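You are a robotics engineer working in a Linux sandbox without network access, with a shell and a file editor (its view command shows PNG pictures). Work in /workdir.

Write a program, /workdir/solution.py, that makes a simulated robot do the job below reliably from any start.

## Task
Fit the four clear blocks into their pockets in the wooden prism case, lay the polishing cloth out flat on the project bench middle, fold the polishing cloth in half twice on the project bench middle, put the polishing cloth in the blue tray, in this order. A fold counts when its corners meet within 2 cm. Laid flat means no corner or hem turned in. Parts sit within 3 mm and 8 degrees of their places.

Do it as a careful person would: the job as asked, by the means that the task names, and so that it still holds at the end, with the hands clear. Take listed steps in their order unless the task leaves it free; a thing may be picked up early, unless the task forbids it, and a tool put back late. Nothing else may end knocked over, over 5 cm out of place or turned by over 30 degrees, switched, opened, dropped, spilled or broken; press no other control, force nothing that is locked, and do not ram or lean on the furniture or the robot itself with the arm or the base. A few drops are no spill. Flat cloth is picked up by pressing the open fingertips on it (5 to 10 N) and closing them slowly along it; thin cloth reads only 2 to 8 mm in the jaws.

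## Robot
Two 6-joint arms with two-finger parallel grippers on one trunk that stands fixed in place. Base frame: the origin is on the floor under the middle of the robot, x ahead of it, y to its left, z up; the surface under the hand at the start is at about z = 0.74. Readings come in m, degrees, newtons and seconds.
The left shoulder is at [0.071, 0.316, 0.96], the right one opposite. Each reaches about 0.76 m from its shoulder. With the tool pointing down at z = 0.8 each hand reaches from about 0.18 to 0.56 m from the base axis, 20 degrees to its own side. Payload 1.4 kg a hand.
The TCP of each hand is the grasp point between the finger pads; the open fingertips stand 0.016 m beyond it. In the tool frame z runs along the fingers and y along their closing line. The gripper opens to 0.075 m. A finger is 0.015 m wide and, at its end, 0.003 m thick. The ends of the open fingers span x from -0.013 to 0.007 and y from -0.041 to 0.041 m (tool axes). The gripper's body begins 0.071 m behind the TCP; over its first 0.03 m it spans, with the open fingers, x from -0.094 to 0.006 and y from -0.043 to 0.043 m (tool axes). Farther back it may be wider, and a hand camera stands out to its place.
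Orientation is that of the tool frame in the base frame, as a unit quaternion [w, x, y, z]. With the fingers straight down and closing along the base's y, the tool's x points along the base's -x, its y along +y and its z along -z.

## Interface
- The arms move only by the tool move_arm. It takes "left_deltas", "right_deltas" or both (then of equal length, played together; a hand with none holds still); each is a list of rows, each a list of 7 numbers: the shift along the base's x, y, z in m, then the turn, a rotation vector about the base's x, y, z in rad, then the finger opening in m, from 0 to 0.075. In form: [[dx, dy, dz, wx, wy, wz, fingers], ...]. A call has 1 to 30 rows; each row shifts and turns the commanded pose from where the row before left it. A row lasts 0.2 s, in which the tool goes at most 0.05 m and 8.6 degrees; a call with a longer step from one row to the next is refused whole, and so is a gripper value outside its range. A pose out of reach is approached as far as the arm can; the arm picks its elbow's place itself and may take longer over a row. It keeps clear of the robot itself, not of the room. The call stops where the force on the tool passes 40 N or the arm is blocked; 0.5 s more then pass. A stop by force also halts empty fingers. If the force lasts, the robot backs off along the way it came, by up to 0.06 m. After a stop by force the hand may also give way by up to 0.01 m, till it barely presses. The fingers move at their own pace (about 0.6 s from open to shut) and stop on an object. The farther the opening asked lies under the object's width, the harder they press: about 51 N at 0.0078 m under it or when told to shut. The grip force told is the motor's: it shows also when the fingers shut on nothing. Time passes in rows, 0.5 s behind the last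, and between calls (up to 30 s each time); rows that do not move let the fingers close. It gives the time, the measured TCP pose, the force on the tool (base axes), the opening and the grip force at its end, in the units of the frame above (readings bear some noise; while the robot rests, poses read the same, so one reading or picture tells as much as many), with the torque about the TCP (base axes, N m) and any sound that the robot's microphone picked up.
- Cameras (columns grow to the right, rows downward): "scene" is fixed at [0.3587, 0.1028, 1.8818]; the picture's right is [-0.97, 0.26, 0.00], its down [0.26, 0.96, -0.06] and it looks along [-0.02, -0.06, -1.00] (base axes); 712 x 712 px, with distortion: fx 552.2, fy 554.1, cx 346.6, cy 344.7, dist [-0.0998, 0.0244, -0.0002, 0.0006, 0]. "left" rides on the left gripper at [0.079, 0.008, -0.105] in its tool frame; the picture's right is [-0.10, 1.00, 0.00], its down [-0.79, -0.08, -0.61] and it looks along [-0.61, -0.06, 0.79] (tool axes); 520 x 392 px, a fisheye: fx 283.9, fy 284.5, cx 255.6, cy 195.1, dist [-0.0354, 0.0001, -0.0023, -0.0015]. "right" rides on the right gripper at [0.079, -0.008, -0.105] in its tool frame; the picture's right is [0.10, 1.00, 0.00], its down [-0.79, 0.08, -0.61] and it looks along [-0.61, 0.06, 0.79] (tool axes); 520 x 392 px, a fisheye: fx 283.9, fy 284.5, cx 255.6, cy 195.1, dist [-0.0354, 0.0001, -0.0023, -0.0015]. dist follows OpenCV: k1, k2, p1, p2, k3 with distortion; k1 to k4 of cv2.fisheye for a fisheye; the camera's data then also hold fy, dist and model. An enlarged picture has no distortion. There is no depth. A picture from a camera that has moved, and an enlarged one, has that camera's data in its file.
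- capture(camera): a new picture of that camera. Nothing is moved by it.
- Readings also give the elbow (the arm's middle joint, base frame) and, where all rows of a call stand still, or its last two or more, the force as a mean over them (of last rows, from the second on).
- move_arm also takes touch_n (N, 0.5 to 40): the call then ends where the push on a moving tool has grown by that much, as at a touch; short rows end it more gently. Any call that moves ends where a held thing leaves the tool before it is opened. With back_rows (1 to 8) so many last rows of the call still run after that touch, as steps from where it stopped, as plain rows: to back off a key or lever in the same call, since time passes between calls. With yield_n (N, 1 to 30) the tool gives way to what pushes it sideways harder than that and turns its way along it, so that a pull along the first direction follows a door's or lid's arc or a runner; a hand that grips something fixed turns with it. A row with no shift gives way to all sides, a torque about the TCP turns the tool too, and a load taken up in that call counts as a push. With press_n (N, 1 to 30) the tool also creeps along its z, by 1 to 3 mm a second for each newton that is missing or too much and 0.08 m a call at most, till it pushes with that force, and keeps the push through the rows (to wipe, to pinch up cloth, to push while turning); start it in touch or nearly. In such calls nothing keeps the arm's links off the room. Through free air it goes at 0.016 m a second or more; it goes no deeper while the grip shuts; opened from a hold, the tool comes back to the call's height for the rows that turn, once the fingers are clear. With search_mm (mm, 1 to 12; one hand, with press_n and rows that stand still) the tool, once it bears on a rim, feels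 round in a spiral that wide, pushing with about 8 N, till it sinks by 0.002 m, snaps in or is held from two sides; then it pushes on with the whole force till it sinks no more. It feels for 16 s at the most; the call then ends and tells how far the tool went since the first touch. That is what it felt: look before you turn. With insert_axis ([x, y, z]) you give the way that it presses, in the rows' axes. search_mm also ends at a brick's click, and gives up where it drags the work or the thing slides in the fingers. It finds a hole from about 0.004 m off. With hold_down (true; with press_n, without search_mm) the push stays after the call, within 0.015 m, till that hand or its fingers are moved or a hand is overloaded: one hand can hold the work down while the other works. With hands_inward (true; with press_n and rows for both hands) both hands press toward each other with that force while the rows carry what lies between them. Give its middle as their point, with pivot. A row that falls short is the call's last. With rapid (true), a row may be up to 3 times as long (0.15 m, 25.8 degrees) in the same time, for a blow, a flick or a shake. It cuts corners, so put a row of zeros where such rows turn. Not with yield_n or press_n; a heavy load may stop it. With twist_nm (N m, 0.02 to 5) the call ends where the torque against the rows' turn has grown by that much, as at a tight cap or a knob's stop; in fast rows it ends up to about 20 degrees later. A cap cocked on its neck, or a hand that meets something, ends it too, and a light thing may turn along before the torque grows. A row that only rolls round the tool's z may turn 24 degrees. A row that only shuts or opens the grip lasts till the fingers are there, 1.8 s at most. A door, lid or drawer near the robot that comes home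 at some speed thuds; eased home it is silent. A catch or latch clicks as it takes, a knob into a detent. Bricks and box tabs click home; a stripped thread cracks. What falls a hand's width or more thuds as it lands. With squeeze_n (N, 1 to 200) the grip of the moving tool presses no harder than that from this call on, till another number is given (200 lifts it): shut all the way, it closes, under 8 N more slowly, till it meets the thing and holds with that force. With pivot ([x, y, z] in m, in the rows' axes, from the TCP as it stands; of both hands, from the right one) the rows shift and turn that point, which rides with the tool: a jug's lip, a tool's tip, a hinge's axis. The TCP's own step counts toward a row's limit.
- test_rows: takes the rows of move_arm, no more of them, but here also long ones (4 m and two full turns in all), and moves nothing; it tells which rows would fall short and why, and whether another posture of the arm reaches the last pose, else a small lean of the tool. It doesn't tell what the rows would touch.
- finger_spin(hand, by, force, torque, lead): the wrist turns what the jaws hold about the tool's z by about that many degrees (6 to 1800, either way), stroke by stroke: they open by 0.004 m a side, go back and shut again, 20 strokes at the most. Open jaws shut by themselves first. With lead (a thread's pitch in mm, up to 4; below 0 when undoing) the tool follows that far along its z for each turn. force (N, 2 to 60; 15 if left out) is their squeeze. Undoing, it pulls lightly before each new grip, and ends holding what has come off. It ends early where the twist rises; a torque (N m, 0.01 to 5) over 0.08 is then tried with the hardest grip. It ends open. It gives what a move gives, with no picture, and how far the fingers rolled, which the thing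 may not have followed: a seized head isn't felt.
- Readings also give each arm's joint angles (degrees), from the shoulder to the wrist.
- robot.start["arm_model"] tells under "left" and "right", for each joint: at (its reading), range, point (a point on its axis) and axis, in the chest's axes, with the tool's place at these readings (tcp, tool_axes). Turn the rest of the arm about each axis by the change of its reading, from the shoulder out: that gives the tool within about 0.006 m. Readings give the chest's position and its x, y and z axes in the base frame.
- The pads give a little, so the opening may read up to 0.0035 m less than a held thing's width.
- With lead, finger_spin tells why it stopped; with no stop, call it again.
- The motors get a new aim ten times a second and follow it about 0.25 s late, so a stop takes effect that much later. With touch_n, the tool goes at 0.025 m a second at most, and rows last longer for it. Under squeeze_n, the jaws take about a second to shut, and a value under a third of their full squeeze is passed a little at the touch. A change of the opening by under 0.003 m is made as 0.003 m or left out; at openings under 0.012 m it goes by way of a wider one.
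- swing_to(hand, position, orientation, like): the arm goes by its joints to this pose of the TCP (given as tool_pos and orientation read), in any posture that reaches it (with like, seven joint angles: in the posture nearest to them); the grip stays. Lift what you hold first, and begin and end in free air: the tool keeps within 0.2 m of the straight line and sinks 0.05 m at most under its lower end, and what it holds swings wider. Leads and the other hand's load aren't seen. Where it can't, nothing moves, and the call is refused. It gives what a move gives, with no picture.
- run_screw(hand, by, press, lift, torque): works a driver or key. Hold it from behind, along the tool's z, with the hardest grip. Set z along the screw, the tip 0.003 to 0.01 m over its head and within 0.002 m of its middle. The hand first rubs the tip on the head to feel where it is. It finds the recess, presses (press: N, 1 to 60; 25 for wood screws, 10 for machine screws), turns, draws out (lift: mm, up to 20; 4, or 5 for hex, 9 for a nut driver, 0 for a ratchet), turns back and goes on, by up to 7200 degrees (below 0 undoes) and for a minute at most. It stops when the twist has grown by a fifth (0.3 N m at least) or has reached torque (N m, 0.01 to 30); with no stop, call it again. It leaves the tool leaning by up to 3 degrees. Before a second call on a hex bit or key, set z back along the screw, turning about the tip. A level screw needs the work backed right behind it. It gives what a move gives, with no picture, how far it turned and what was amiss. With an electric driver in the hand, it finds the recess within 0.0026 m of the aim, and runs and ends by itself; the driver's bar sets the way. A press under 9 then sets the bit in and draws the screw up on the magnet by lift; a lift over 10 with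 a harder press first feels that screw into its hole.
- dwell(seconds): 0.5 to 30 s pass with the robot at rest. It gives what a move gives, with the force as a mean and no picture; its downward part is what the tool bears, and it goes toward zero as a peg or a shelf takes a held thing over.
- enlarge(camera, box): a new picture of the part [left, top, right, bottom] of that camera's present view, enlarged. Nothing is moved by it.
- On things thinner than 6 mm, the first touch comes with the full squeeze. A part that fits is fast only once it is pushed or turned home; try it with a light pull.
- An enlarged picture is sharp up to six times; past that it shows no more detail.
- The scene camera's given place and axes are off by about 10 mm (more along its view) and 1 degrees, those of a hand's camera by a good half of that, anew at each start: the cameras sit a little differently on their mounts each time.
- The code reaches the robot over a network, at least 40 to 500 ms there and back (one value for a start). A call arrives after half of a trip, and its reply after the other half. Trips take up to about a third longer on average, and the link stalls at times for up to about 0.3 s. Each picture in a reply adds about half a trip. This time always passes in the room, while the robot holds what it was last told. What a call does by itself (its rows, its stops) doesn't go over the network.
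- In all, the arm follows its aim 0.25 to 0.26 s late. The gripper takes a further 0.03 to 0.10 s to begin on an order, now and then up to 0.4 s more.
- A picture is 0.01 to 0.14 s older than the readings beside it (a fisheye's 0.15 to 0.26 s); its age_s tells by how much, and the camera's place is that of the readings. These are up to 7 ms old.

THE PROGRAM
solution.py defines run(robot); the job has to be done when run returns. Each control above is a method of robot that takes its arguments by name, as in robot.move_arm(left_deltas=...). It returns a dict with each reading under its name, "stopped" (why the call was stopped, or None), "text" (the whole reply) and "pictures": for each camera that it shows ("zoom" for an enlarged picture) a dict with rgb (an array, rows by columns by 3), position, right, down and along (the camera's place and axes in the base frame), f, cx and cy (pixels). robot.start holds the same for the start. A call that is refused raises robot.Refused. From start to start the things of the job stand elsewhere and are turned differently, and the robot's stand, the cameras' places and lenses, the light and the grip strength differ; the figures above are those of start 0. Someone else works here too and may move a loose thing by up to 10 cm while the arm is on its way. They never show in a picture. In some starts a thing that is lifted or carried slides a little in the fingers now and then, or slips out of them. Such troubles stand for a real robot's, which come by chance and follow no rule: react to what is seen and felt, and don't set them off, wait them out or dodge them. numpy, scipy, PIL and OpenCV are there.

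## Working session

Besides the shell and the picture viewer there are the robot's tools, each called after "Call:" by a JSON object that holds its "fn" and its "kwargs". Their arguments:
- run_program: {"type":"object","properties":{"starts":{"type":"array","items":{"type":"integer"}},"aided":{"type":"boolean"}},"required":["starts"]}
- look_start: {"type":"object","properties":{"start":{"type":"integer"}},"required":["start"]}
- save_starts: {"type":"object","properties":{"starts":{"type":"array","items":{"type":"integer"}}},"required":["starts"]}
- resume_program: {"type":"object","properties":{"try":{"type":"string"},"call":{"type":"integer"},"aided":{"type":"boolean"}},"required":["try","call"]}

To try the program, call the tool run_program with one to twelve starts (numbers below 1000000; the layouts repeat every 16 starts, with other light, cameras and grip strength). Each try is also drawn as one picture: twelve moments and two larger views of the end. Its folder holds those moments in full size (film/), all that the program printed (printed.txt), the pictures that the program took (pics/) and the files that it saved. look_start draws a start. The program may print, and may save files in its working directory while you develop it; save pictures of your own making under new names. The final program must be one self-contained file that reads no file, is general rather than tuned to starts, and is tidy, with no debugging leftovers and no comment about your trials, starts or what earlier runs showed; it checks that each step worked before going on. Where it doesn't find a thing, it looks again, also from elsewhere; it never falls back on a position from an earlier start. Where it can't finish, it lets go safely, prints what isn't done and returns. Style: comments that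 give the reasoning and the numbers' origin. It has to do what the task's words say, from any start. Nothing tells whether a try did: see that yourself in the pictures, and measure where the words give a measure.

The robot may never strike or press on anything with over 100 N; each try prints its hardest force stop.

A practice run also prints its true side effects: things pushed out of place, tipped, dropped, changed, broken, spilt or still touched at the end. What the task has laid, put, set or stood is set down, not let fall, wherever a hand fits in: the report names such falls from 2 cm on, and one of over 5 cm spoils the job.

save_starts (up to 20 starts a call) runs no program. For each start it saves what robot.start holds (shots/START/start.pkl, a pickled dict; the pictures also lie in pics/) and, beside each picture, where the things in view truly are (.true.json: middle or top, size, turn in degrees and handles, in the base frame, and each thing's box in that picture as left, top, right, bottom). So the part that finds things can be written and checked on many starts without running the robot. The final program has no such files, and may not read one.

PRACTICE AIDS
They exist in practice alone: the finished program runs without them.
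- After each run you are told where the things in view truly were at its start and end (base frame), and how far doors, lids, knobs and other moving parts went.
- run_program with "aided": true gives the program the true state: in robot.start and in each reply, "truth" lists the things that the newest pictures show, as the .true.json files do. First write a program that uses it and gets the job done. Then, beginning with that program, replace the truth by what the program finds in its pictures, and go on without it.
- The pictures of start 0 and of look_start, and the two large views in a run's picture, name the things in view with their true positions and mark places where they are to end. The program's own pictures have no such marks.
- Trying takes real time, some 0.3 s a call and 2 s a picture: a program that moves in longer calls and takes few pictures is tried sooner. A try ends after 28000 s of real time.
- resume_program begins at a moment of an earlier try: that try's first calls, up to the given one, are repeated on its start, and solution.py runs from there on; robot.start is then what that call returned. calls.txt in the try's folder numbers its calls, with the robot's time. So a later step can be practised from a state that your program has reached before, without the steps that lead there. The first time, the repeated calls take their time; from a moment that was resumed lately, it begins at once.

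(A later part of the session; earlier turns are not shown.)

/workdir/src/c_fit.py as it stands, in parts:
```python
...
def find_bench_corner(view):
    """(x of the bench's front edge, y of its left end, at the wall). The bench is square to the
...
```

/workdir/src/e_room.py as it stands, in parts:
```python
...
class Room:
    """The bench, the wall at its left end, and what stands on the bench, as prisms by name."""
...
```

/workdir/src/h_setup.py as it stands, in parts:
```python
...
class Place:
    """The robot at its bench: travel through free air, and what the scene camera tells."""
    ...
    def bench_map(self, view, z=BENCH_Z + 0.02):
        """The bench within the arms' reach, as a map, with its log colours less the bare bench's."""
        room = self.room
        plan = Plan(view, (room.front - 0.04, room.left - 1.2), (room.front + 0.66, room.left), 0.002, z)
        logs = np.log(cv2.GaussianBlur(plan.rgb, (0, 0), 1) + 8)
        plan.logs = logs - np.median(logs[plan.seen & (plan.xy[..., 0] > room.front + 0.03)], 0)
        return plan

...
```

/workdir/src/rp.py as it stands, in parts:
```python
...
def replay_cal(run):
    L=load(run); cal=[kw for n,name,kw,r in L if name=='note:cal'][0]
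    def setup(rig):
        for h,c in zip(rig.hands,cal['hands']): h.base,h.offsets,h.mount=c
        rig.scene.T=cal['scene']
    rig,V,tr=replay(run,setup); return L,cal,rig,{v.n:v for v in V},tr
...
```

```bash
cd /workdir; cat src/a_geom.py src/b_motion.py
```

```text
import functools
import itertools
import math
import re
from collections import namedtuple

import cv2
import numpy as np
from scipy import linalg, ndimage
from scipy.optimize import least_squares, linear_sum_assignment
from scipy.spatial.distance import cdist
from scipy.spatial.transform import Rotation

# ---------------------------------------------------------------------------
# Geometry. Poses are 4 x 4 matrices; lengths are in m and angles in rad.
# ---------------------------------------------------------------------------

DEG = math.pi / 180
EX, EY, EZ = np.eye(3)
BENCH_Z = 0.74        # the bench's top, from the robot's description
TIP = 0.016           # the fingertips stand this far beyond the TCP
OPEN = 0.075          # the widest opening of a gripper


def vec(*values):
    return np.array(values, float)


def unit(v):
    return v / (np.linalg.norm(v) + 1e-12)


def cross2(a, b):
    return a[..., 0] * b[..., 1] - a[..., 1] * b[..., 0]


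def heading(v):
    return np.arctan2(v[1], v[0])


def along(angle):
    """The level unit vector with this heading."""
    return vec(math.cos(angle), math.sin(angle), 0.0)


def wrap(angle, period=2 * math.pi):
    return (angle + period / 2) % period - period / 2


def turn(rotvec):
    return cv2.Rodrigues(np.asarray(rotvec, float))[0]


def rotvec_of(R):
    return Rotation.from_matrix(R).as_rotvec()


def pose(R=None, p=(0, 0, 0)):
    T = np.eye(4)
    if R is not None:
        T[:3, :3] = R
    T[:3, 3] = p
    return T


def inverse(T):
    return pose(T[:3, :3].T, -T[:3, :3].T @ T[:3, 3])


def apply(T, points):
    return np.asarray(points) @ T[:3, :3].T + T[:3, 3]


def shifted(T, shift):
    return pose(T[:3, :3], T[:3, 3] + shift)


def raised(T, dz):
    return shifted(T, EZ * dz)


def nudged(T, x):
    """T turned by x[3:] about its own origin and shifted by x[:3] (outer axes)."""
    return pose(turn(x[3:6]) @ T[:3, :3], T[:3, 3] + x[:3])


def gap(A, B):
    """The six numbers for which nudged(A, gap) is B."""
    return np.r_[B[:3, 3] - A[:3, 3], rotvec_of(B[:3, :3] @ A[:3, :3].T)]


def level_pose(x, y, z, yaw):
    return pose(turn(EZ * yaw), (x, y, z))


def tool_axes(facing, lean=0.0):
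    """Fingers down, the hand's camera looking toward the heading `facing`, the jaws
    closing across it. `lean` swings the fingertips forward, about the closing line."""
    return turn(EZ * facing) @ turn(EY * (math.pi - lean))


# ---------------------------------------------------------------------------
# The arm. The numbers are robot.start["arm_model"] of the left arm, turned back
# to zero readings, in the base frame; the right arm is its mirror image.
# ---------------------------------------------------------------------------

JOINT_POINTS = np.array([[0.06, 0.3, 0.96], [0.08, 0.3, 0.96], [0.08, 0.3, 1.224],
                         [0.02, 0.3, 1.469], [0.02, 0.3, 1.543], [0.02, 0.3, 1.543]])
JOINT_AXES = np.array([-EZ, EY, EY, EY, -EX, EY])
TOOL_AT_ZERO = pose(np.array([[1.0, 0, 0], [0, 0, -1], [0, 1, 0]]), (0.064, 0.1337, 1.543))
JOINT_LOW = vec(-148, -88, 2, -88, 2, -118) * DEG
JOINT_HIGH = vec(173, 118, 175, 88, 178, 118) * DEG
MIRROR = np.diag([1.0, -1.0, 1.0, 1.0])


def link_frames(q):
    """How far each link of the left arm is carried from its place at zero readings."""
    frames, T = [], np.eye(4)
    for angle, point, axis in zip(q, JOINT_POINTS, JOINT_AXES):
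        R = turn(axis * angle)
        T = T @ pose(R, point - R @ point)
        frames.append(T)
    return frames


def forward(side, q):
    T = link_frames(q)[-1] @ TOOL_AT_ZERO
    return T if side == "left" else MIRROR @ T @ MIRROR


def joints_for(side, T):
    """The elbow-up joint angles for a tool pose, limits aside; too far off, the arm is straight."""
    if side == "right":
        T = MIRROR @ T @ MIRROR
    wrist = apply(T, apply(inverse(TOOL_AT_ZERO), JOINT_POINTS[5])) - JOINT_POINTS[0]
    azimuth = heading(wrist)
    R = turn(-EZ * azimuth) @ T[:3, :3]
    q5 = math.acos(np.clip(-R[1, 2], -1, 1))
    pitch = math.atan2(R[0, 2], R[2, 2]) % (2 * math.pi)
    upper, fore, crank, last = 0.264, math.hypot(0.06, 0.245), math.atan2(0.06, 0.245), 0.074
    r = math.hypot(wrist[0], wrist[1]) - 0.02 - last * math.sin(pitch)
    z = wrist[2] - last * math.cos(pitch)
    cosine = np.clip((r * r + z * z - upper ** 2 - fore ** 2) / (2 * upper * fore), -1, 1)
    bend = math.acos(cosine)
    q2 = math.atan2(r, z) - math.atan2(fore * math.sin(bend), upper + fore * cosine)
    rest = turn(EX * q5) @ turn(-EY * pitch) @ R @ TOOL_AT_ZERO[:3, :3].T
    return vec(-azimuth, q2, bend + crank, pitch - q2 - bend - crank, q5,
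               math.atan2(rest[0, 2], rest[0, 0]))


def spare(q):
    """By how much the tightest joint stays inside its range (< 0: out of reach).
    The elbow counts from 25 degrees, as the arm is stretched straight at 14."""
    return min((q - JOINT_LOW).min(), (JOINT_HIGH - q).min(), q[2] - 25 * DEG)


def box_points(low, high, counts):
    grid = np.meshgrid(*[np.linspace(a, b, n) for a, b, n in zip(low, high, counts)])
    return np.stack(grid, -1).reshape(-1, 3)


# A finger's corners (tool axes, y from its inner face): a wedge, measured in the hand's pictures.
FINGER = np.array([[0.006, 0, TIP], [0.006, 0.003, TIP], [-0.001, 0, TIP], [-0.001, 0.003, TIP],
                   [0.006, 0, -0.06], [0.006, 0.028, -0.06], [-0.055, 0, -0.06], [-0.055, 0.02, -0.06]])
# The hand behind its fingers (tool axes): the jaws' rail and body, the wrist, and the camera.
HAND_BODY = np.r_[box_points((-0.05, -0.055, -0.075), (0.008, 0.055, -0.06), (3, 5, 2)),
                  box_points((-0.094, -0.043, -0.21), (0.006, 0.043, -0.071), (4, 3, 4)),
                  box_points((0.06, -0.028, -0.13), (0.1, 0.028, -0.092), (2, 3, 2))]


def fingers_at(opening):
    return [(FINGER + EY * opening / 2) * vec(1, side, 1) for side in (1, -1)]


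def finger_points(opening):
    """Points along the fingers' edges, closest together toward the tips."""
    shares = vec(0, 0.06, 0.13, 0.22, 0.33, 0.48, 0.7, 1)[:, None, None]
    return np.concatenate([(finger[:4] + (finger[4:] - finger[:4]) * shares).reshape(-1, 3)
                           for finger in fingers_at(opening)])


HAND_OUTLINE = np.r_[HAND_BODY, finger_points(0.04)[::3]]


def distance_to_line(points, a, b):
    """From each point to the straight piece a-b."""
    share = np.clip((points - a) @ (b - a) / ((b - a) @ (b - a) + 1e-12), 0, 1)
    return np.linalg.norm(points - a - share[..., None] * (b - a), axis=-1)


def self_clearance(q):
    """How far the hand stays off the upper arm, the shoulder, the camera mast and the plate that
    carries the shoulders, beyond the margins at which test_rows begins to object."""
    frames = link_frames(q)
    points = apply(frames[-1] @ TOOL_AT_ZERO, HAND_OUTLINE)
    x, y, z = points.T
    upper_arm = apply(frames[0], JOINT_POINTS[1]), apply(frames[1], JOINT_POINTS[2])
    return min(distance_to_line(points, *upper_arm).min() - 0.058,
               distance_to_line(points, JOINT_POINTS[0] - 0.08 * EZ, JOINT_POINTS[0]).min() - 0.078,
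               np.hypot(x, y).min() - 0.09,
               np.max([x - 0.18, np.abs(y) - 0.45, 0.78 - z, z - 0.846], 0).min())


# ---------------------------------------------------------------------------
# Pictures
# ---------------------------------------------------------------------------

class View:
    """A picture with its lens. `given` is the camera pose that came with it (x right,
    y down, z along); `T` is the best knowledge of where the camera truly was."""

    def __init__(self, picture):
        self.rgb = picture["rgb"]
        self.size = vec(self.rgb.shape[1], self.rgb.shape[0])
        self.f = vec(picture["f"], picture.get("fy", picture["f"]))
        self.centre = vec(picture["cx"], picture["cy"])
        self.model = picture.get("model")
        self.dist = np.array(picture.get("dist", np.zeros(5)), float)
        u, _, vt = np.linalg.svd(np.array([picture["right"], picture["down"], picture["along"]]).T)
        self.given = pose(u @ vt, picture["position"])
        self.T = self.given
        self.blind = None     # a mask of the pixels that the hand itself covers

    def pixels_of(self, local):
        """Pixels of points in the camera's own frame."""
        k, xy, z = self.dist, local[..., :2], local[..., 2:]
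        if self.model == "fisheye":
            r = np.linalg.norm(xy, axis=-1, keepdims=True) + 1e-12
            a = np.arctan2(r, z)
            a2 = np.minimum(a * a, 2.0)
            xy = xy / r * a * (1 + a2 * (k[0] + a2 * (k[1] + a2 * (k[2] + a2 * k[3]))))
        else:
            xy = xy / np.maximum(z, 1e-4)
            if self.model:
                x, y = xy[..., 0], xy[..., 1]
                r2 = np.minimum(x * x + y * y, 2.0)
                gain = 1 + r2 * (k[0] + r2 * (k[1] + r2 * k[4]))
                xy = np.stack([x * gain + 2 * k[2] * x * y + k[3] * (r2 + 2 * x * x),
                               y * gain + 2 * k[3] * x * y + k[2] * (r2 + 2 * y * y)], -1)
        return xy * self.f + self.centre

    def project(self, points):
        return self.pixels_of(apply(inverse(self.T), points))

    def rays(self, pixels):
        """Unit directions (base axes) in which these pixels look."""
        pixels = np.asarray(pixels, float)
        xy = ((pixels - self.centre) / self.f).reshape(-1, 1, 2)
        if self.model == "fisheye":
            xy = cv2.fisheye.undistortPoints(xy, np.eye(3), self.dist)
        elif self.model:
            xy = cv2.undistortPoints(xy, np.eye(3), self.dist)
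        d = np.c_[xy.reshape(-1, 2), np.ones(len(xy))] @ self.T[:3, :3].T
        return (d / np.linalg.norm(d, axis=1, keepdims=True)).reshape(pixels.shape[:-1] + (3,))

    def on_level(self, pixels, z):
        """Where these pixels' rays meet the level plane at height z."""
        d = self.rays(pixels)
        return self.T[:3, 3] + d * ((z - self.T[2, 3]) / np.minimum(d[..., 2:], -1e-3))

    def shows(self, pixels, margin=2):
        return np.all((pixels >= margin) & (pixels <= self.size - 1 - margin), axis=-1)

    def hidden(self, pixels):
        if self.blind is None:
            return np.zeros(pixels.shape[:-1], bool)
        cells = np.clip(np.round(pixels), 0, self.size - 1).astype(int)
        return self.blind[cells[..., 1], cells[..., 0]] > 0


def sample(image, pixels):
    """Bilinear values of an image at an array of pixel places."""
    flat = np.ascontiguousarray(pixels, np.float32).reshape(-1, pixels.shape[-2], 2)
    values = cv2.remap(image, flat, None, cv2.INTER_LINEAR, borderMode=cv2.BORDER_REPLICATE)
    return values.reshape(pixels.shape[:-1] + image.shape[2:])


# ---------------------------------------------------------------------------
# Moving the arms
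# ---------------------------------------------------------------------------

class Trouble(Exception):
    """A step that cannot be finished."""


# Where the camera sits on the left tool, from the robot's description.
CAMERA_AXES = np.array([[-0.0975, 0.9952, 0.0], [-0.7869, -0.0771, -0.6122], [-0.6093, -0.0597, 0.7907]])
CAMERA_MOUNT = pose(Rotation.from_matrix(CAMERA_AXES.T).as_matrix(), (0.0793, 0.0077, -0.1046))
# Measured on this kind of arm, joint by joint: friction leaves the motor this far short of its
# command, and the gears' play leaves the link this far short of the motor.
STICKING = vec(0.22, 0.8, 0.48, 0.35, 0.34, 0.35) * DEG
GEAR_PLAY = vec(0.145, 0.055, 0.0, 0.0, 0.07, 0.03) * DEG
LAG = STICKING + GEAR_PLAY
STIFFNESS = vec(80, 80, 80, 10, 10, 10)     # N m for each rad that a joint is held off its command


class Hand:
    """One arm. `at` is where its tool truly is, `aim` where it was last sent. Each joint's command
    runs ahead of the aim by `lead`, in the way that the joint moves, to make up for its lag."""

    def __init__(self, side, reply):
        self.side = side
        self.sign = 1 if side == "left" else -1
        self.shoulder = JOINT_POINTS[0] * vec(1, self.sign, 1)
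        self.mount = CAMERA_MOUNT if side == "left" else MIRROR @ CAMERA_MOUNT @ np.diag([-1.0, 1, 1, 1])
        self.drawn_mount = self.mount
        self.lens = View(reply["pictures"][side])
        self.base = np.eye(4)       # how the arm as a whole is out of place, and each joint's zero
        self.offsets = np.zeros(6)
        self.gear_side = np.zeros(6)
        self.lead = np.zeros(6)
        self.motors = None
        self.grip = OPEN
        self.read(reply)
        self.command = self.aim = self.reading

    def read(self, reply):
        w, x, y, z = reply[self.side + "_orientation"]
        self.reading = pose(Rotation.from_quat([x, y, z, w]).as_matrix(), reply[self.side + "_tool_pos"])
        self.opening = reply[self.side + "_opening"]
        self.force = np.array(reply.get(self.side + "_mean force", reply[self.side + "_force"]), float)
        motors = joints_for(self.side, self.reading)
        if self.motors is not None:
            self.gear_side = np.clip(self.gear_side + (motors - self.motors) / (0.13 * DEG), -1, 1)
        self.motors = motors

    @property
    def links(self):
        """The joint angles, but for the offsets that calibration finds."""
        return self.motors - GEAR_PLAY * self.gear_side

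    @property
    def at(self):
        return self.pose_at(self.links)

    def pose_at(self, q):
        return self.base @ forward(self.side, q + self.offsets)

    def joints(self, T):
        return joints_for(self.side, inverse(self.base) @ T) - self.offsets

    def own_view(self, picture):
        """A picture just taken by this hand's camera, with the fingers and their rail masked."""
        view = View(picture)
        view.T, view.links = self.at @ self.mount, self.links
        view.blind = np.zeros(view.rgb.shape[:2], np.uint8)
        rail = np.array([[x, y, -0.056] for x in (0.006, -0.03) for y in np.linspace(-0.065, 0.065, 7)])
        for part in fingers_at(self.opening) + [np.r_[rail, rail - 0.05 * EZ]]:
            padded = (part[:, None] + 0.0012 * np.r_[np.eye(3), -np.eye(3)]).reshape(-1, 3)
            pixels = np.clip(view.project(apply(self.at, padded)), -2e4, 2e4)
            cv2.fillConvexPoly(view.blind, cv2.convexHull(np.round(pixels).astype(np.int32)), 1)
        view.blind[ndimage.binary_dilation(view.rgb.max(2) == 0, iterations=3)] = 1      # the lens's black corners
        return view

    def reaches(self, *poses, margin=2 * DEG):
        return all(spare(q) >= margin and self_clearance(q) > 0 for q in map(self.joints, poses))

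    def bulk(self, T):
        """The hand and forearm at T, as the middles and radii of balls that cover them."""
        frames = link_frames(self.joints(T))
        elbow, wrist, palm = (apply(frames[i], JOINT_POINTS[i + 1]) * vec(1, self.sign, 1) for i in (1, 2, 3))
        return (np.r_[apply(T, HAND_OUTLINE), np.linspace(elbow, wrist, 6), [palm]],
                np.r_[np.full(len(HAND_OUTLINE), 0.008), np.full(7, 0.05)])

    def pressing(self, T, newtons):
        """The aim at which fingertips that rest on the bench at T press straight down, without sliding."""
        q = self.joints(T)
        heights = vec(*(apply(self.pose_at(q + 1e-4 * e), TIP * EZ)[2] for e in np.eye(6)))
        return self.pose_at(q - newtons * (heights - apply(T, TIP * EZ)[2]) / 1e-4 / STIFFNESS)

    def next_command(self, T):
        """Takes T as the new aim. A joint's lead changes sides within about 0.15 degrees of travel."""
        q = self.joints(T)
        travel = q - self.joints(self.aim)
        limit = np.maximum(LAG, np.abs(self.lead) - np.abs(travel) / 4)
        self.lead = np.clip(self.lead + travel * LAG / (0.075 * DEG), -limit, limit)
        self.aim = T
        return forward(self.side, np.clip(q + self.lead, JOINT_LOW, JOINT_HIGH))

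    def trim_lead(self):
        """Sets the leads so that the joints that are still off their aim move onto it."""
        error = self.joints(self.aim) - self.links
        way = np.sign(error)
        wanted = way * np.maximum(0.85 * LAG, way * (self.lead + 0.85 * error))
        self.lead = np.where(np.abs(error) > vec(0.025, 0.03, 0.04, 0.07, 0.07, 0.12) * DEG, wanted, self.lead)


def space_between(first, second):
    return (cdist(first[0], second[0]) - first[1][:, None] - second[1]).min()


def between(A, B, share):
    return nudged(A, gap(A, B) * share)


def rows_needed(A, B, speed):
    """Rows last 0.2 s and may hold 0.05 m and 8.6 degrees; some of that is left for the lead."""
    step = gap(A, B)
    return max(1, math.ceil(max(np.linalg.norm(step[:3]) / min(0.2 * speed, 0.04),
                                np.linalg.norm(step[3:]) / (7 * DEG)) - 1e-6))


def line(A, B, speed=0.2, rows=None):
    rows = rows or rows_needed(A, B, speed)
    return [between(A, B, (i + 1) / rows) for i in range(rows)]


def sweep(hand, A, B, speed=0.2):
    """A way from A to B that turns the wrist as the joints allow. The TCP swings round the shoulder;
    where that leaves the reach it follows the joints' own arc, but never goes lower."""
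    qa, qb = hand.joints(A), hand.joints(B)
    shoulder = hand.shoulder * vec(1, 1, 0)
    a, b = (vec(np.linalg.norm(p[:2]), heading(p), p[2]) for p in (A[:3, 3] - shoulder, B[:3, 3] - shoulder))
    rows = rows_needed(A, B, speed)
    while True:
        shares = np.arange(1, rows + 1)[:, None] / rows
        arc = [hand.pose_at(q) for q in qa + (qb - qa) * shares]
        way = [pose(T[:3, :3], shoulder + along(azimuth) * radius + EZ * z)
               for T, (radius, azimuth, z) in zip(arc, a + (b - a) * shares)]
        if min(spare(hand.joints(T)) for T in way) < min(DEG, spare(qa), spare(qb)) - 1e-6:
            way = [raised(T, max(0, S[2, 3] - T[2, 3])) for T, S in zip(arc, way)]
        if all(rows_needed(P, Q, speed) == 1 for P, Q in zip([A] + way, way)) or rows > 150:
            return way
        rows += 1 + rows // 8


def eased(start, way):
    """The way with its last row drawn out over three, so that the arm does not swing past."""
    before = way[-2] if len(way) > 1 else start
    return way[:-1] + [between(before, way[-1], share) for share in (0.62, 0.9, 1.0)]


class Rig:
    """The robot, moved and seen in true base coordinates as far as they are known."""

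    def __init__(self, robot):
        self.robot = robot
        self.left, self.right = Hand("left", robot.start), Hand("right", robot.start)
        self.hands = (self.left, self.right)
        self.scene = View(robot.start["pictures"]["scene"])

    def note(self, reply):
        for hand in self.hands:
            hand.read(reply)
        return reply

    def play(self, ways, grips=None, **options):
        """Moves hands through lists of true poses, one a row. `grips` gives a hand one opening,
        or one for each row. Returns why the move was stopped, or None."""
        count = max(len(way) for way in ways.values())
        grips = {hand: np.clip(np.broadcast_to((grips or {}).get(hand, hand.grip), count), 0, OPEN) for hand in ways}
        done = 0
        while done < count:
            deltas, passed = {hand.side + "_deltas": [] for hand in ways}, {hand: [] for hand in ways}
            for i in range(done, done + math.ceil((count - done) / math.ceil((count - done) / 30))):
                for hand, way in ways.items():
                    step = gap(hand.command, hand.next_command(way[min(i, len(way) - 1)]))
                    step /= max(1, np.linalg.norm(step[:3]) / 0.0495, np.linalg.norm(step[3:]) / (8.5 * DEG))
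                    hand.command, hand.grip = nudged(hand.command, step), float(grips[hand][i])
                    deltas[hand.side + "_deltas"].append([float(v) for v in step] + [hand.grip])
                    passed[hand].append((hand.command, hand.aim, hand.lead, hand.grip))
                done = i + 1
            reply = self.note(self.robot.move_arm(**deltas, **options))
            short = re.search(r"(left|right) hand out of reach.*?row (\d+)", reply["text"])
            if reply["stopped"] or short:
                for hand in ways:
                    if short:       # the row that fell short was the call's last
                        hand.command, hand.aim, hand.lead, hand.grip = passed[hand][int(short[2]) - 1]
                    if not short or short[1] == hand.side:
                        hand.command, hand.aim, hand.lead = hand.reading, hand.at, np.zeros(6)
                return reply["stopped"] or "out of reach"
        return None

    def move(self, hand, *poses, speed=0.2, grip=None, **options):
        """Straight moves through the poses."""
        way = []
        for T in poses:
            way += line(way[-1] if way else hand.aim, T, speed)
        return self.play({hand: eased(hand.aim, way)}, None if grip is None else {hand: grip}, **options)

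    def home_in(self, hand, *poses, speed=0.06):
        """Moves through poses that lie along one way. While the joints keep their directions they keep
        their errors too, so what is missed at each pose is allowed for at the next. Gives that miss."""
        miss = np.zeros(3)
        for T in poses:
            if self.move(hand, shifted(T, -miss), speed=speed):
                break
            miss = np.clip(gap(hand.aim, hand.at)[:3], -0.004, 0.004)
        return miss

    def settle(self, *hands, within=0.001, tries=3):
        """Works off what friction has left of the last move."""
        for _ in range(tries):
            errors = {hand: gap(hand.at, hand.aim) for hand in hands}
            off = [hand for hand, e in errors.items()
                   if np.linalg.norm(e[:3]) > within or np.linalg.norm(e[3:]) > within * 12]
            if not off:
                return
            for hand in off:
                hand.trim_lead()
            self.play({hand: [hand.aim] * 2 for hand in off})

    def set_grip(self, hand, opening, rows=1, **options):
        return self.play({hand: [hand.aim] * rows}, {hand: np.linspace(hand.grip, opening, rows + 1)[1:]}, **options)

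    def allows(self, hand, way):
        """Asks the robot whether the hand can go through this way from where it is."""
        stride = max(3, math.ceil(len(way) / 28))
        marks = [hand.command] + [forward(hand.side, hand.joints(T)) for T in way[::-1][::stride][::-1]]
        rows = [[float(v) for v in gap(A, B)] + [hand.grip] for A, B in zip(marks, marks[1:])]
        try:
            return "fall short" not in self.robot.test_rows(**{hand.side + "_deltas": rows})["text"]
        except self.robot.Refused:
            return False

    def reset_command(self, hand):
        """Pressing leaves the command somewhere unknown; swing_to, in free air, sets it outright."""
        x, y, z, w = Rotation.from_matrix(hand.reading[:3, :3]).as_quat()
        hand.command, hand.aim, hand.lead = hand.reading, hand.at, np.zeros(6)
        self.note(self.robot.swing_to(hand=hand.side, position=hand.command[:3, 3].tolist(),
                                      orientation=[float(v) for v in (w, x, y, z)]))

    def look(self, hand=None, points=None):
        """A new picture by a hand's camera, or by the scene camera; enlarged round any points given."""
        camera, lens = (hand.side, hand.lens) if hand else ("scene", self.scene)
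        if points is None:
            picture = self.robot.capture(camera=camera)["pictures"][camera]
        else:
            pixels = lens.pixels_of(apply(inverse(hand.at @ hand.mount if hand else lens.T), points))
            low, high = pixels.min(0), pixels.max(0)
            half = np.clip((high - low).max() / 2, lens.size[0] / 14, lens.size[1] / 2 - 1)
            middle = np.clip((low + high) / 2, half, lens.size - 1 - half)
            box = [int(round(v)) for v in np.r_[middle - half, middle + half]]
            picture = self.robot.enlarge(camera=camera, box=box)["pictures"]["zoom"]
        if hand:
            return hand.own_view(picture)
        view = View(picture)
        view.T = self.scene.T
        return view
```

```bash
cd /workdir; cat runs/013_start0/log.txt; tail -15 runs/013_start0/calls.txt; cat src/e_room.py src/h_setup.py
```

```text
find tray [ 0.4591 -0.2401  0.7408] 83.42443701170794 0.9538461538461539
find case [0.618  0.3792 0.7448] 171.9262759539657 0.9594594594594594
Traceback (most recent call last):
  File "solution.py", line 2070, in run
    lie,C=cloth_look(place,'flat'); c,ang,w,h=rect_of(lie); a=wrap(ang,math.pi/2)+math.pi/2
          ~~~~~~~~~~^^^^^^^^^^^^^^
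  File "solution.py", line 2032, in cloth_look
    blob=blobs_in(ndimage.binary_opening(plan.logs[...,0]-plan.logs[...,1]>0.33,iterations=3),0.002,plan.step)[0]
         ~~~~~~~~~~~~~~~~~~~~~~~~~~~~~~~~~~~~~~~~~~~~~~~~~~~~~~~~~~~~~~~~~~~~~~~~~~~~~~~~~~~~~~~~~~~~~~~~~~~~~^^^
IndexError: list index out of range

end 8 18.56179642677307
77 259.4 s move_arm
78 259.6 s capture
79 260.0 s enlarge
80 261.2 s dwell
81 261.4 s capture
82 261.6 s capture
83 261.9 s capture
84 262.9 s swing_to
85 263.7 s swing_to
86 263.9 s capture
87 264.2 s capture
88 264.7 s enlarge
89 265.3 s capture
90 266.1 s enlarge
91 266.7 s capture


# ---------------------------------------------------------------------------
# Keeping clear of the room
# ---------------------------------------------------------------------------

class Room:
    """The bench, the wall at its left end, and what stands on the bench, as prisms by name."""

    def __init__(self, front, left):
        self.front, self.left = front, left
        self.things = {}

    def clearance(self, points, ignore=(), bench=True):
        """How far the nearest of the points stays from all that (3 cm counts as far)."""
        least = min(0.03, self.left - 0.01 - points[:, 1].max(), points[:, 2].min() - BENCH_Z if bench else 1)
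        low, high = points.min(0) - 0.03, points.max(0) + 0.03
        for name, (prism, T) in self.things.items():
            if name not in ignore and np.all(np.abs(T[:2, 3] - (low + high)[:2] / 2) < (high - low)[:2] / 2 + prism.radius):
                least = min(least, prism.distance(apply(inverse(T), points)).min())
        return least

    def within(self, name, point):
        """How far a point lies inside a thing's outline, seen from above (below 0: outside)."""
        if name not in self.things:
            return -1.0
        prism, T = self.things[name]
        return -outside_by(prism.outline, apply(inverse(T), point))

    def body_clearance(self, hand, T):
        """The same for the hand's body and camera, and for the wrist, which is 9 cm thick."""
        frames = link_frames(hand.joints(T))
        wrist = np.array([apply(frames[2], JOINT_POINTS[3]), apply(frames[3], JOINT_POINTS[4])]) * vec(1, hand.sign, 1)
        return self.clearance(np.r_[apply(T, HAND_BODY), wrist + 0.045 * EY, wrist - 0.045 * EZ])

    def in_free_air(self, T):
        """Whether the whole hand is a hand's width over the bench, and off the wall."""
        points = apply(T, np.concatenate([HAND_BODY] + fingers_at(OPEN)))
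        return points[:, 2].min() > BENCH_Z + 0.095 and points[:, 1].max() < self.left - 0.04


def resting_pose(hand, inward=False):
    """Close to the trunk, where the arm hides nothing in the bench's middle and is out of the other's
    way. Turned inward, the left arm uncovers the board too."""
    side = -hand.sign if inward else hand.sign
    return pose(tool_axes(side * (75 if side < 0 else 55) * DEG), (0.13, hand.shoulder[1] + side * 0.21, 0.98))


def free_way(room, hand, A, B):
    """A way through free air from A to B: direct if that is clear, else by way of a high pose
    in front of the shoulder."""
    for stops in ([B], [pose(tool_axes(-20 * DEG), hand.shoulder + vec(0.28, -0.08, 0)), B]):
        way = []
        for T in stops:
            way += sweep(hand, way[-1] if way else A, T)
        lowest = min(apply(T, HAND_BODY)[:, 2].min() for T in (A, B))
        farthest = max(apply(T, HAND_BODY)[:, 1].max() for T in (A, B))
        points = np.concatenate([apply(T, HAND_BODY) for T in way])
        if (points[:, 2].min() > min(lowest - 0.01, BENCH_Z + 0.095)
                and points[:, 1].max() < max(farthest + 0.003, room.left - 0.04)):
            break
    return eased(A, way)


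def viewpoints_round(room, hand, target, distances):
    """Tool poses in free air from which the hand's camera sees the target."""
    poses = []
    for facing in heading(target - hand.shoulder) + np.arange(-100, 101, 25) * DEG:
        for lean in vec(-35, -15, 5, 25) * DEG:
            for roll in vec(-15, 0, 15) * DEG:
                for distance in distances:
                    T = viewpoint(hand, target, distance, tool_axes(facing, lean) @ turn(EX * roll))
                    if room.in_free_air(T) and hand.reaches(T, margin=5 * DEG):
                        poses.append(T)
    return poses


# ---------------------------------------------------------------------------
# Getting to know the place
# ---------------------------------------------------------------------------

CASE = CaseShape()
THING_NAMES = {CASE: "case", TRAY: "tray", BOARD: "board"}


def blobs_in(mask, least, step):
    """The mask's separate parts of at least this area (m2), the largest first."""
    labels, count = ndimage.label(mask)
    areas = np.bincount(labels.ravel())[1:] * step ** 2
    return [labels == i + 1 for i in np.argsort(-areas) if areas[i] >= least]


def hull_of(points):
    """The anticlockwise convex outline of level points, without its finest corners."""
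    hull = cv2.convexHull(np.asarray(points[:, :2], np.float32))
    return cv2.approxPolyDP(hull, 0.002, True)[:, 0].astype(float)


class Place:
    """The robot at its bench: travel through free air, and what the scene camera tells."""

    def __init__(self, rig):
        self.rig = rig
        front, left = find_bench_corner(rig.scene)
        self.room = Room(front, left - 0.04)        # before calibration the wall may be 4 cm nearer

    def travel(self, hand, T, grip=None):
        """Takes a hand to T through free air; says whether it got there."""
        way = free_way(self.room, hand, hand.aim, T)
        return self.rig.play({hand: way}, None if grip is None else {hand: grip}) is None

    def park(self, board_in_view=False):
        """Takes both hands to their resting poses, the right one first if the left is to turn inward."""
        goals = {hand: resting_pose(hand, board_in_view and hand is self.rig.left) for hand in self.rig.hands[::-1]}
        for attempt in range(3):
            ways = {hand: free_way(self.room, hand, hand.aim, T) for hand, T in goals.items()
                    if np.linalg.norm(gap(hand.aim, T)[:3]) > 0.03}
            if attempt or board_in_view:
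                for hand, way in ways.items():
                    self.rig.play({hand: way})
            elif ways:
                self.rig.play(ways)

    def bench_map(self, view, z=BENCH_Z + 0.02):
        """The bench within the arms' reach, as a map, with its log colours less the bare bench's."""
        room = self.room
        plan = Plan(view, (room.front - 0.04, room.left - 1.2), (room.front + 0.66, room.left), 0.002, z)
        logs = np.log(cv2.GaussianBlur(plan.rgb, (0, 0), 1) + 8)
        plan.logs = logs - np.median(logs[plan.seen & (plan.xy[..., 0] > room.front + 0.03)], 0)
        return plan

    def find(self, shape, view=None):
        """The case, tray or board by the scene camera: its pose and an enlarged view, or None."""
        view, room = view or self.rig.look(), self.room
        yaws = np.arange(0, {CASE: 360, TRAY: 90, BOARD: 180}[shape], 6) * DEG
        roughs = search_for(view, shape, (room.front - 0.08, room.left - 1.25), (room.front + 0.66, room.left + 0.04), yaws)
        T = max((fit_shape(shape, rough, [view], (0.01, 0.006, 0.004), LEVEL) for rough in roughs[:3]), key=lambda fit: fit[1])[0]
        zoom = self.rig.look(None, ball(T[:3, 3], shape.radius + 0.025))
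        T, share = sight(zoom, shape, T, 0.02)
        log('find', THING_NAMES[shape], T[:3, 3], yaw_of(T) / DEG, share)
        return (T, zoom) if share > 0.4 else None

    def enter(self, shape, T):
        """Notes where the case, tray or board stands."""
        T = level_pose(*T[:2, 3], BENCH_Z, yaw_of(T))
        self.room.things[THING_NAMES[shape]] = (CASE.box if shape is CASE else shape, T)
        return T

    def pose_of(self, shape):
        return self.room.things[THING_NAMES[shape]][1]

    def study(self, shape, visits):
        """Sightings of a thing for the calibration; `visits` lists (hand, how many views, from how far).
        They are taken again if the thing was moved meanwhile."""
        found = self.find(shape) or self.find(shape)
        for _ in range(3):
            if not found:
                break
            T, view = found
            sightings = [(None, view, shape, inverse(view.T) @ T)]
            T = self.enter(shape, T)
            for hand, count, distances in visits:
                poses = viewpoints_round(self.room, hand, T[:3, 3], distances)
                for outlook in spread_out(hand, poses, count) if poses else []:
                    self.travel(hand, outlook)
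                    view = self.rig.look(hand)
                    seen, share = sight(view, shape, T, 0.06)
                    if share > 0.6:
                        sightings.append((hand, view, shape, inverse(view.T) @ seen))
                self.park()
            found = self.find(shape)
            if found and np.linalg.norm((found[0] - T)[:2, 3]) < 0.003:
                return sightings
        raise Trouble(f"the {THING_NAMES[shape]} can't be made out")

    def get_ready(self):
        rig, sightings = self.rig, []
        self.park()
        for shape, visits in ((TRAY, [(rig.right, 6, (0.3, 0.38)), (rig.left, 3, (0.32, 0.42))]),
                              (CASE, [(rig.left, 7, (0.24, 0.3))])):
            sightings += self.study(shape, visits)
            things = {shape: self.pose_of(shape) for _, _, shape, _ in sightings}
            errors = calibrate(rig, things, sightings)
            log('calibrated', len(sightings), (errors * 1e3).round(1))
            for thing, T in things.items():
                self.enter(thing, T)
            self.room.front, self.room.left = find_bench_corner(rig.look())

    def survey(self):
        """With the arms out of the way, notes all that stands on the bench. Gives the bench's map."""
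        self.park(board_in_view=True)
        view, things = self.rig.look(), self.room.things
        for shape, name in THING_NAMES.items():
            if name in things and fit_shape(shape, things[name][1], [view], (0.003,), LEVEL * 1e-4)[1] > 0.55:
                continue        # it is where it was
            found = self.find(shape, view)
            if found:
                self.enter(shape, found[0])
        plan = self.bench_map(view)
        red, green, blue = plan.logs.transpose(2, 0, 1)
        plan.taken = plan.covered(apply(self.pose_of(TRAY), at_height(widened(TRAY.outline, 0.006), 0)))
        case = plan.covered(apply(self.pose_of(CASE), at_height(widened(CASE.box.outline, 0.006), 0)))
        # The cloth is far redder than the bench, and the shirt beside the wall far bluer.
        for name, mask, height in (("cloth", red - green > 0.33, 0.075), ("shirt", blue - red > 0.55, 0.09)):
            things.pop(name, None)
            for blob in blobs_in(ndimage.binary_opening(mask & ~plan.taken & ~case, iterations=2), 0.002, plan.step)[:1]:
                outline = hull_of(plan.xy[blob])
                things[name] = Prism(outline - outline.mean(0), 0, height), level_pose(*outline.mean(0), BENCH_Z, 0)
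                plan.taken |= ndimage.binary_dilation(plan.covered(outline), iterations=5)
        return plan
```

```bash
cd /workdir; ls runs/013_start0 runs/013_start0/pics | head -40; cat src/load.py src/rp.py src/cm.py
```

```text
runs/013_start0:
calls.txt
film
film.png
log.pkl
log.txt
pics
printed.txt
solution.py

runs/013_start0/pics:
106_zoom.json
106_zoom.png
108_scene.json
108_scene.png
109_left.json
109_left.png
110_right.json
110_right.png
113_scene.json
113_scene.png
114_scene.json
114_scene.png
115_zoom.json
115_zoom.png
116_scene.json
116_scene.png
117_zoom.json
117_zoom.png
118_scene.json
118_scene.png
import pickle, glob, os, numpy as np
from PIL import Image
def load(run):
    """-> list of (n,name,kw,reply) with pictures holding 'file' (rgb on demand via pic())"""
    L=[]
    with open(os.path.join(run,'log.pkl'),'rb') as f:
        while True:
            try: L.append(pickle.load(f))
            except Exception: break
    files={}
    for f in sorted(glob.glob(run+'/pics/*.png'),key=lambda f:int(os.path.basename(f).split('_')[0])):
        files.setdefault(os.path.basename(f).split('_')[1][:-4],[]).append(f)
    need={}
    for n,name,kw,r in L:
        for c in r.get('pictures',{}): need[c]=need.get(c,0)+1
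    for c in files:
        extra=len(files[c])-need.get(c,0)
        if extra>0: files[c]=files[c][extra:]
    for n,name,kw,r in L:
        for c,p in r.get('pictures',{}).items():
            p['file']=files[c].pop(0) if files.get(c) else None
    return L
def pic(p):
    p=dict(p); p['rgb']=np.array(Image.open(p['file']).convert('RGB')); return p
def shots(L):
    """(n, camera asked for, picture, last readings, truth)"""
    out=[]; last=None; truth={}
    for n,name,kw,r in L:
        if 'left_tool_pos' in r: last=r
        truth=dict(truth); truth.update({t['name']:t for t in r.get('truth',[])})
        if name in('capture','enlarge'):
            out.append((n,kw['camera'],list(r['pictures'].values())[0],last,truth))
    return out
import sys,json,time,glob; sys.path.insert(0,'/workdir/src'); from load import *
for f in sorted(glob.glob('/workdir/src/[a-z]_*.py'))+['/workdir/src/dev.py']: exec(compile(open(f).read(),f,'exec'))
class Fake: pass
def replay(run,setup=None):
    L=load(run); rb=Fake(); st=dict(L[0][3]); st['pictures']={c:pic(p) for c,p in st['pictures'].items()}; rb.start=st
    rig=Rig(rb); out=[]; truth={t['name']:t for t in st.get('truth',[])}; what=None
    if setup: setup(rig)
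    for n,name,kw,r in L[1:]:
        if name=='note:target': what=kw['what']
        if 'left_tool_pos' in r: rig.note(r)
        truth.update({t['name']:t for t in r.get('truth',[])})
        if name in('capture','enlarge'):
            p=pic(list(r['pictures'].values())[0]); h={'left':rig.left,'right':rig.right}.get(kw['camera'])
            v=h.own_view(p) if h else View(p)
            if not h: v.T=rig.scene.T
            v.what=what; what=None; v.n=n; v.hand=h; v.truth=dict(truth); v.file=p['file']; out.append(v)
    return rig,out,truth
def tpose(t): return level_pose(*t['centre'][:2],BENCH_Z,t['yaw']*DEG)
NAMES={'triangle':'triangular prism','half-round':'half-round block','oblong':'oblong block','round':'round block'}
def replay6(s):
    C=pickle.load(open('/workdir/v/cal6.pkl','rb'))[s]
    def setup(rig):
        for h,c in zip(rig.hands,C[0]): h.base,h.offsets,h.mount=c
        rig.scene.T=C[1]
    return replay(f'/workdir/runs/006_start{s}',setup)+(C,)
def replay_cal(run):
    L=load(run); cal=[kw for n,name,kw,r in L if name=='note:cal'][0]
    def setup(rig):
        for h,c in zip(rig.hands,cal['hands']): h.base,h.offsets,h.mount=c
        rig.scene.T=cal['scene']
    rig,V,tr=replay(run,setup); return L,cal,rig,{v.n:v for v in V},tr
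def draw(v,shape,T,k=1):
    im=cv2.resize(v.rgb,None,fx=k,fy=k,interpolation=cv2.INTER_CUBIC)
    p,_,_=shape.edges(apply(inverse(T),v.T[:3,3]))
    for u in v.project(apply(T,p)): cv2.circle(im,tuple(np.round((u+.5)*k-.5).astype(int)),1,(255,0,0),-1)
    return im
def tile(ims,cols,size,out='v/a.png',labels=None):
    ims=[np.ascontiguousarray(cv2.resize(im,(size,size),interpolation=cv2.INTER_AREA)) for im in ims]
    for im,l in zip(ims,labels or []): cv2.putText(im,str(l),(4,14),0,.5,(255,255,0))
    ims+=[ims[0]*0]*(-len(ims)%cols)
    Image.fromarray(np.vstack([np.hstack(ims[i:i+cols]) for i in range(0,len(ims),cols)])).save(out)
# cloth montage: python3 cm.py run starts... -> rows of the 'lie' views as maps (x up, y left) with true corners
from rp import *
def lie_image(v,low,high,C=None,G=None,size=0.56,step=0.0012):
    c=(low+high)/2; plan=Plan(v,c-size/2,c+size/2,step,BENCH_Z+0.002); im=np.ascontiguousarray((plan.rgb*plan.seen[...,None]).astype(np.uint8).transpose(1,0,2)[::-1,::-1])
    def px(p): u=(np.asarray(p[:2])-plan.low)/step; return (int(im.shape[1]-1-u[1]),int(im.shape[0]-1-u[0]))
    for i,p in enumerate(C if C is not None else []): cv2.circle(im,px(p),7,(0,255,0),1); cv2.putText(im,str(i),(px(p)[0]+8,px(p)[1]),0,.45,(0,120,0))
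    for T in G or []:
        p=apply(T,vec(.003,0,TIP)); cv2.line(im,px(p+T[:3,1]*.015),px(p-T[:3,1]*.015),(0,0,255),2)
    return im
def lies_of(run):
    L,cal,rig,V,tr=replay_cal(run); out=[]
    for n,name,kw,r in L:
        if name=='note:lie': v=V[n]; out.append([v,kw['low'],kw['high'],np.array(v.truth['polishing cloth']['own_corners']) if 'polishing cloth' in v.truth else None,[],kw['tag']+f' #{n}'])
        if name=='note:pair' and out: out[-1][4]=out[-1][4]+list(kw['G'])
    return out
if __name__=='__main__':
    run=sys.argv[1]; ims=[]; labels=[]; rows=[]
    skip=int(os.environ.get('SKIP',0)); size=int(os.environ.get('SIZE',380))
    for s in sys.argv[2:]: rows.append([(lie_image(*o[:5]),f's{s} {o[5]}') for o in lies_of(f'/workdir/runs/{run}_start{s}')][skip:])
    cols=min(int(os.environ.get('COLS',5)),max(map(len,rows)))
    for r in rows:
        r=r+[(np.zeros((9,9,3),np.uint8),'')]*(-len(r)%cols if not os.environ.get('PACK') else 0); ims+=[a for a,b in r]; labels+=[b for a,b in r]
    tile(ims,cols,size,'/workdir/v/a.png',labels)
```

View /workdir/runs/013_start0/film.png

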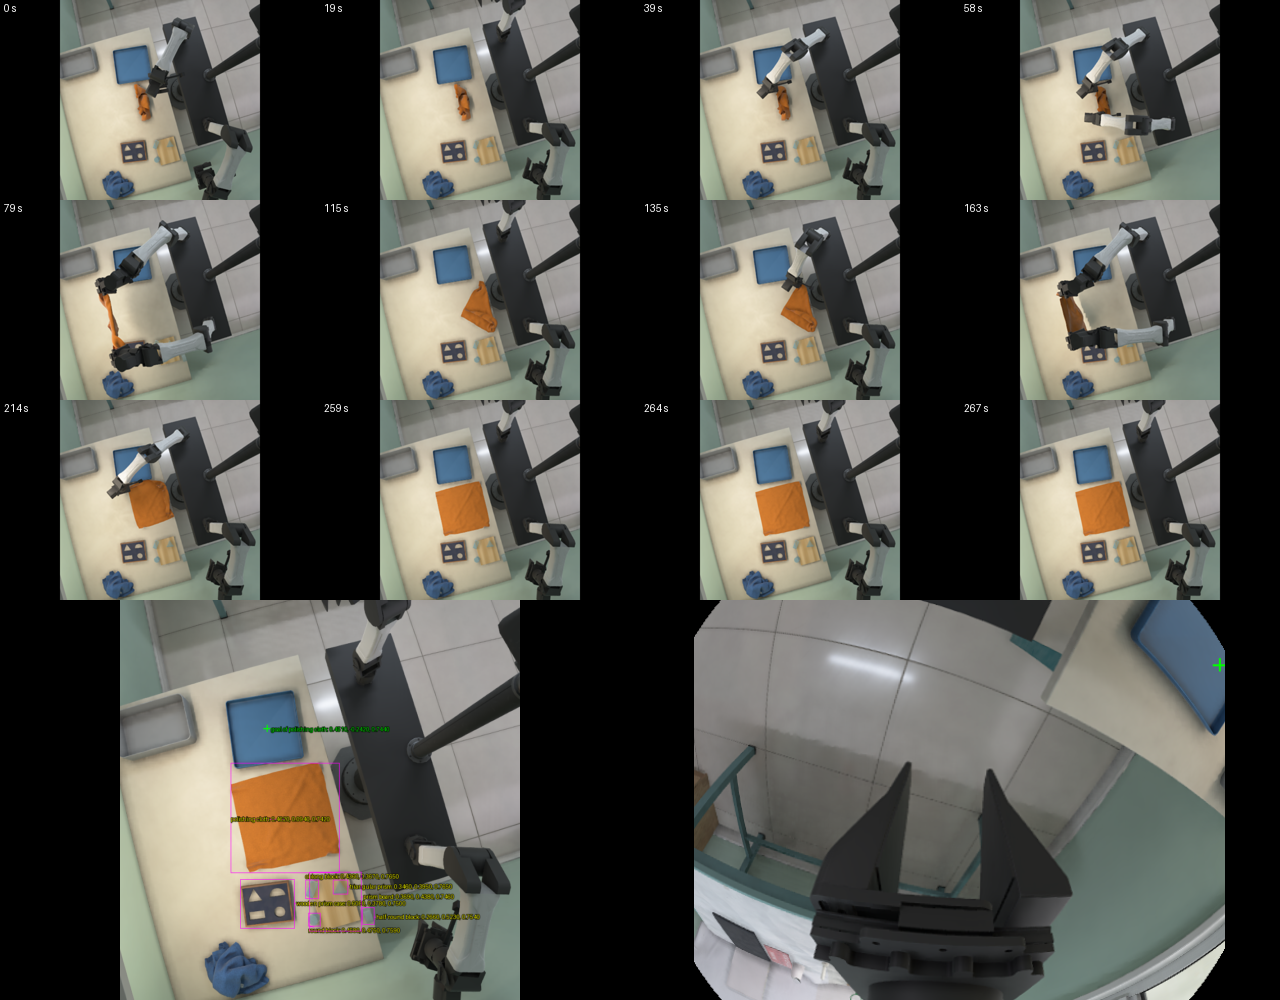

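```bash
cd /workdir/src; cat > t35.py <<'E'
from rp import *
L,cal,rig,V,tr=replay_cal('/workdir/runs/013_start0'); print(cal['front'],cal['left'],list(V))
v=V[max(V)]; pl=Place.__new__(Place); pl.rig=rig; pl.room=Room(cal['front'],cal['left'])
plan=pl.bench_map(v); r=plan.logs[...,0]-plan.logs[...,1]; print(np.percentile(r,[5,50,80,90,99]),plan.logs.shape)
print(find_bench_corner(v))
Image.fromarray(plan.rgb.astype(np.uint8)).save('../v/a.png')
E
python3 t35.py; cat c_fit.py | sed -n 1,400p | grep -n "def \|class "; sed -n '/def find_bench_corner/,/^def /p' *_*.py
```

```text
0.297 0.5510000000000006 [3, 4, 5, 6, 7, 8]
[-0.5702 -0.1608 -0.1302  0.2938  0.3059] (600, 350, 3)
(np.float64(0.297), np.float64(0.5510000000000006))
8:def arc(radius, first, last, pieces):
13:def rectangle(length, width):
17:def sides_of(polygon):
24:def outside_by(polygon, points):
30:def widened(polygon, by):
36:def at_height(points, z):
40:def round_the_rim(polygon, spacing):
51:def warmth(rgb):
56:def lack_of_tint(rgb):
61:def darkness(rgb):
65:class Prism:
69:    def __init__(self, outline, bottom, top, spacing=0.01, taper=0.0, cue=warmth):
85:    def edges(self, eye):
90:    def distance(self, points):
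105:def block_shape(name, spacing=0.002):
115:class CaseShape:
121:    def __init__(self):
130:    def edges(self, eye):
143:    def patches(self):
155:def edge_hits(view, shape, T, reach, shift):
188:def fit_shape(shape, T, views, reaches, spreads=FREE, axes=np.eye(3)):
218:class Plan:
221:    def __init__(self, view, low, high, step, z=BENCH_Z):
228:    def place(self, cells):
231:    def covered(self, polygon):
236:    def match(self, image, patches, yaws, scales=(1.0,)):
254:def yaw_of(T):
258:def search_for(view, shape, low, high, yaws, scales=(1.0,)):
276:def find_bench_corner(view):
284:    def rise(cue, depth, strip, axis):
def find_bench_corner(view):
    """(x of the bench's front edge, y of its left end, at the wall). The bench is square to the
    robot, redder than the green wall, and lighter and warmer than the floor."""
    plan = Plan(view, (0.0, -0.1), (0.7, 1.1), 0.003)
    x, y = plan.xy[0, :, 0], plan.xy[:, 0, 1]
    red, green, blue = np.log(plan.rgb + 8).transpose(2, 0, 1)
    middle = plan.seen & (plan.xy[..., 0] > 0.3) & (plan.xy[..., 1] < 0.6)

    def rise(cue, depth, strip, axis):
        """The cue's slope across a strip. Things on the bench are outvoted, or cut off at its own value."""
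        cue = np.clip(cue - np.median(cue[middle]), -depth, 0)
        profile = np.percentile(np.compress(strip, np.where(plan.seen, cue, -depth), axis), 70, axis)
        return ndimage.gaussian_filter1d(profile, 2, order=1)

    left = y[np.argmin(rise(red - green, 0.12, (x > 0.28) & (x < 0.6), 1) * (y > 0.55))]
    front = x[np.argmax(rise(3 * red - 2 * blue, 0.8, y < left - 0.02, 0) * (x > 0.1) * (x < 0.45))]
    return front, left


# ---------------------------------------------------------------------------
# Calibration. The joints' zeros and the cameras' mounts are off anew at each start; the hands
# look at the case and the tray from all round, and what explains all pictures is taken as true.
# ---------------------------------------------------------------------------

# The camera sees freely from the tool's z axis to the fingertips; this is the middle of that field.
FREE_SIGHT = vec(-math.sin(20 * DEG), 0, math.cos(20 * DEG))


def viewpoint(hand, target, distance, axes):
```

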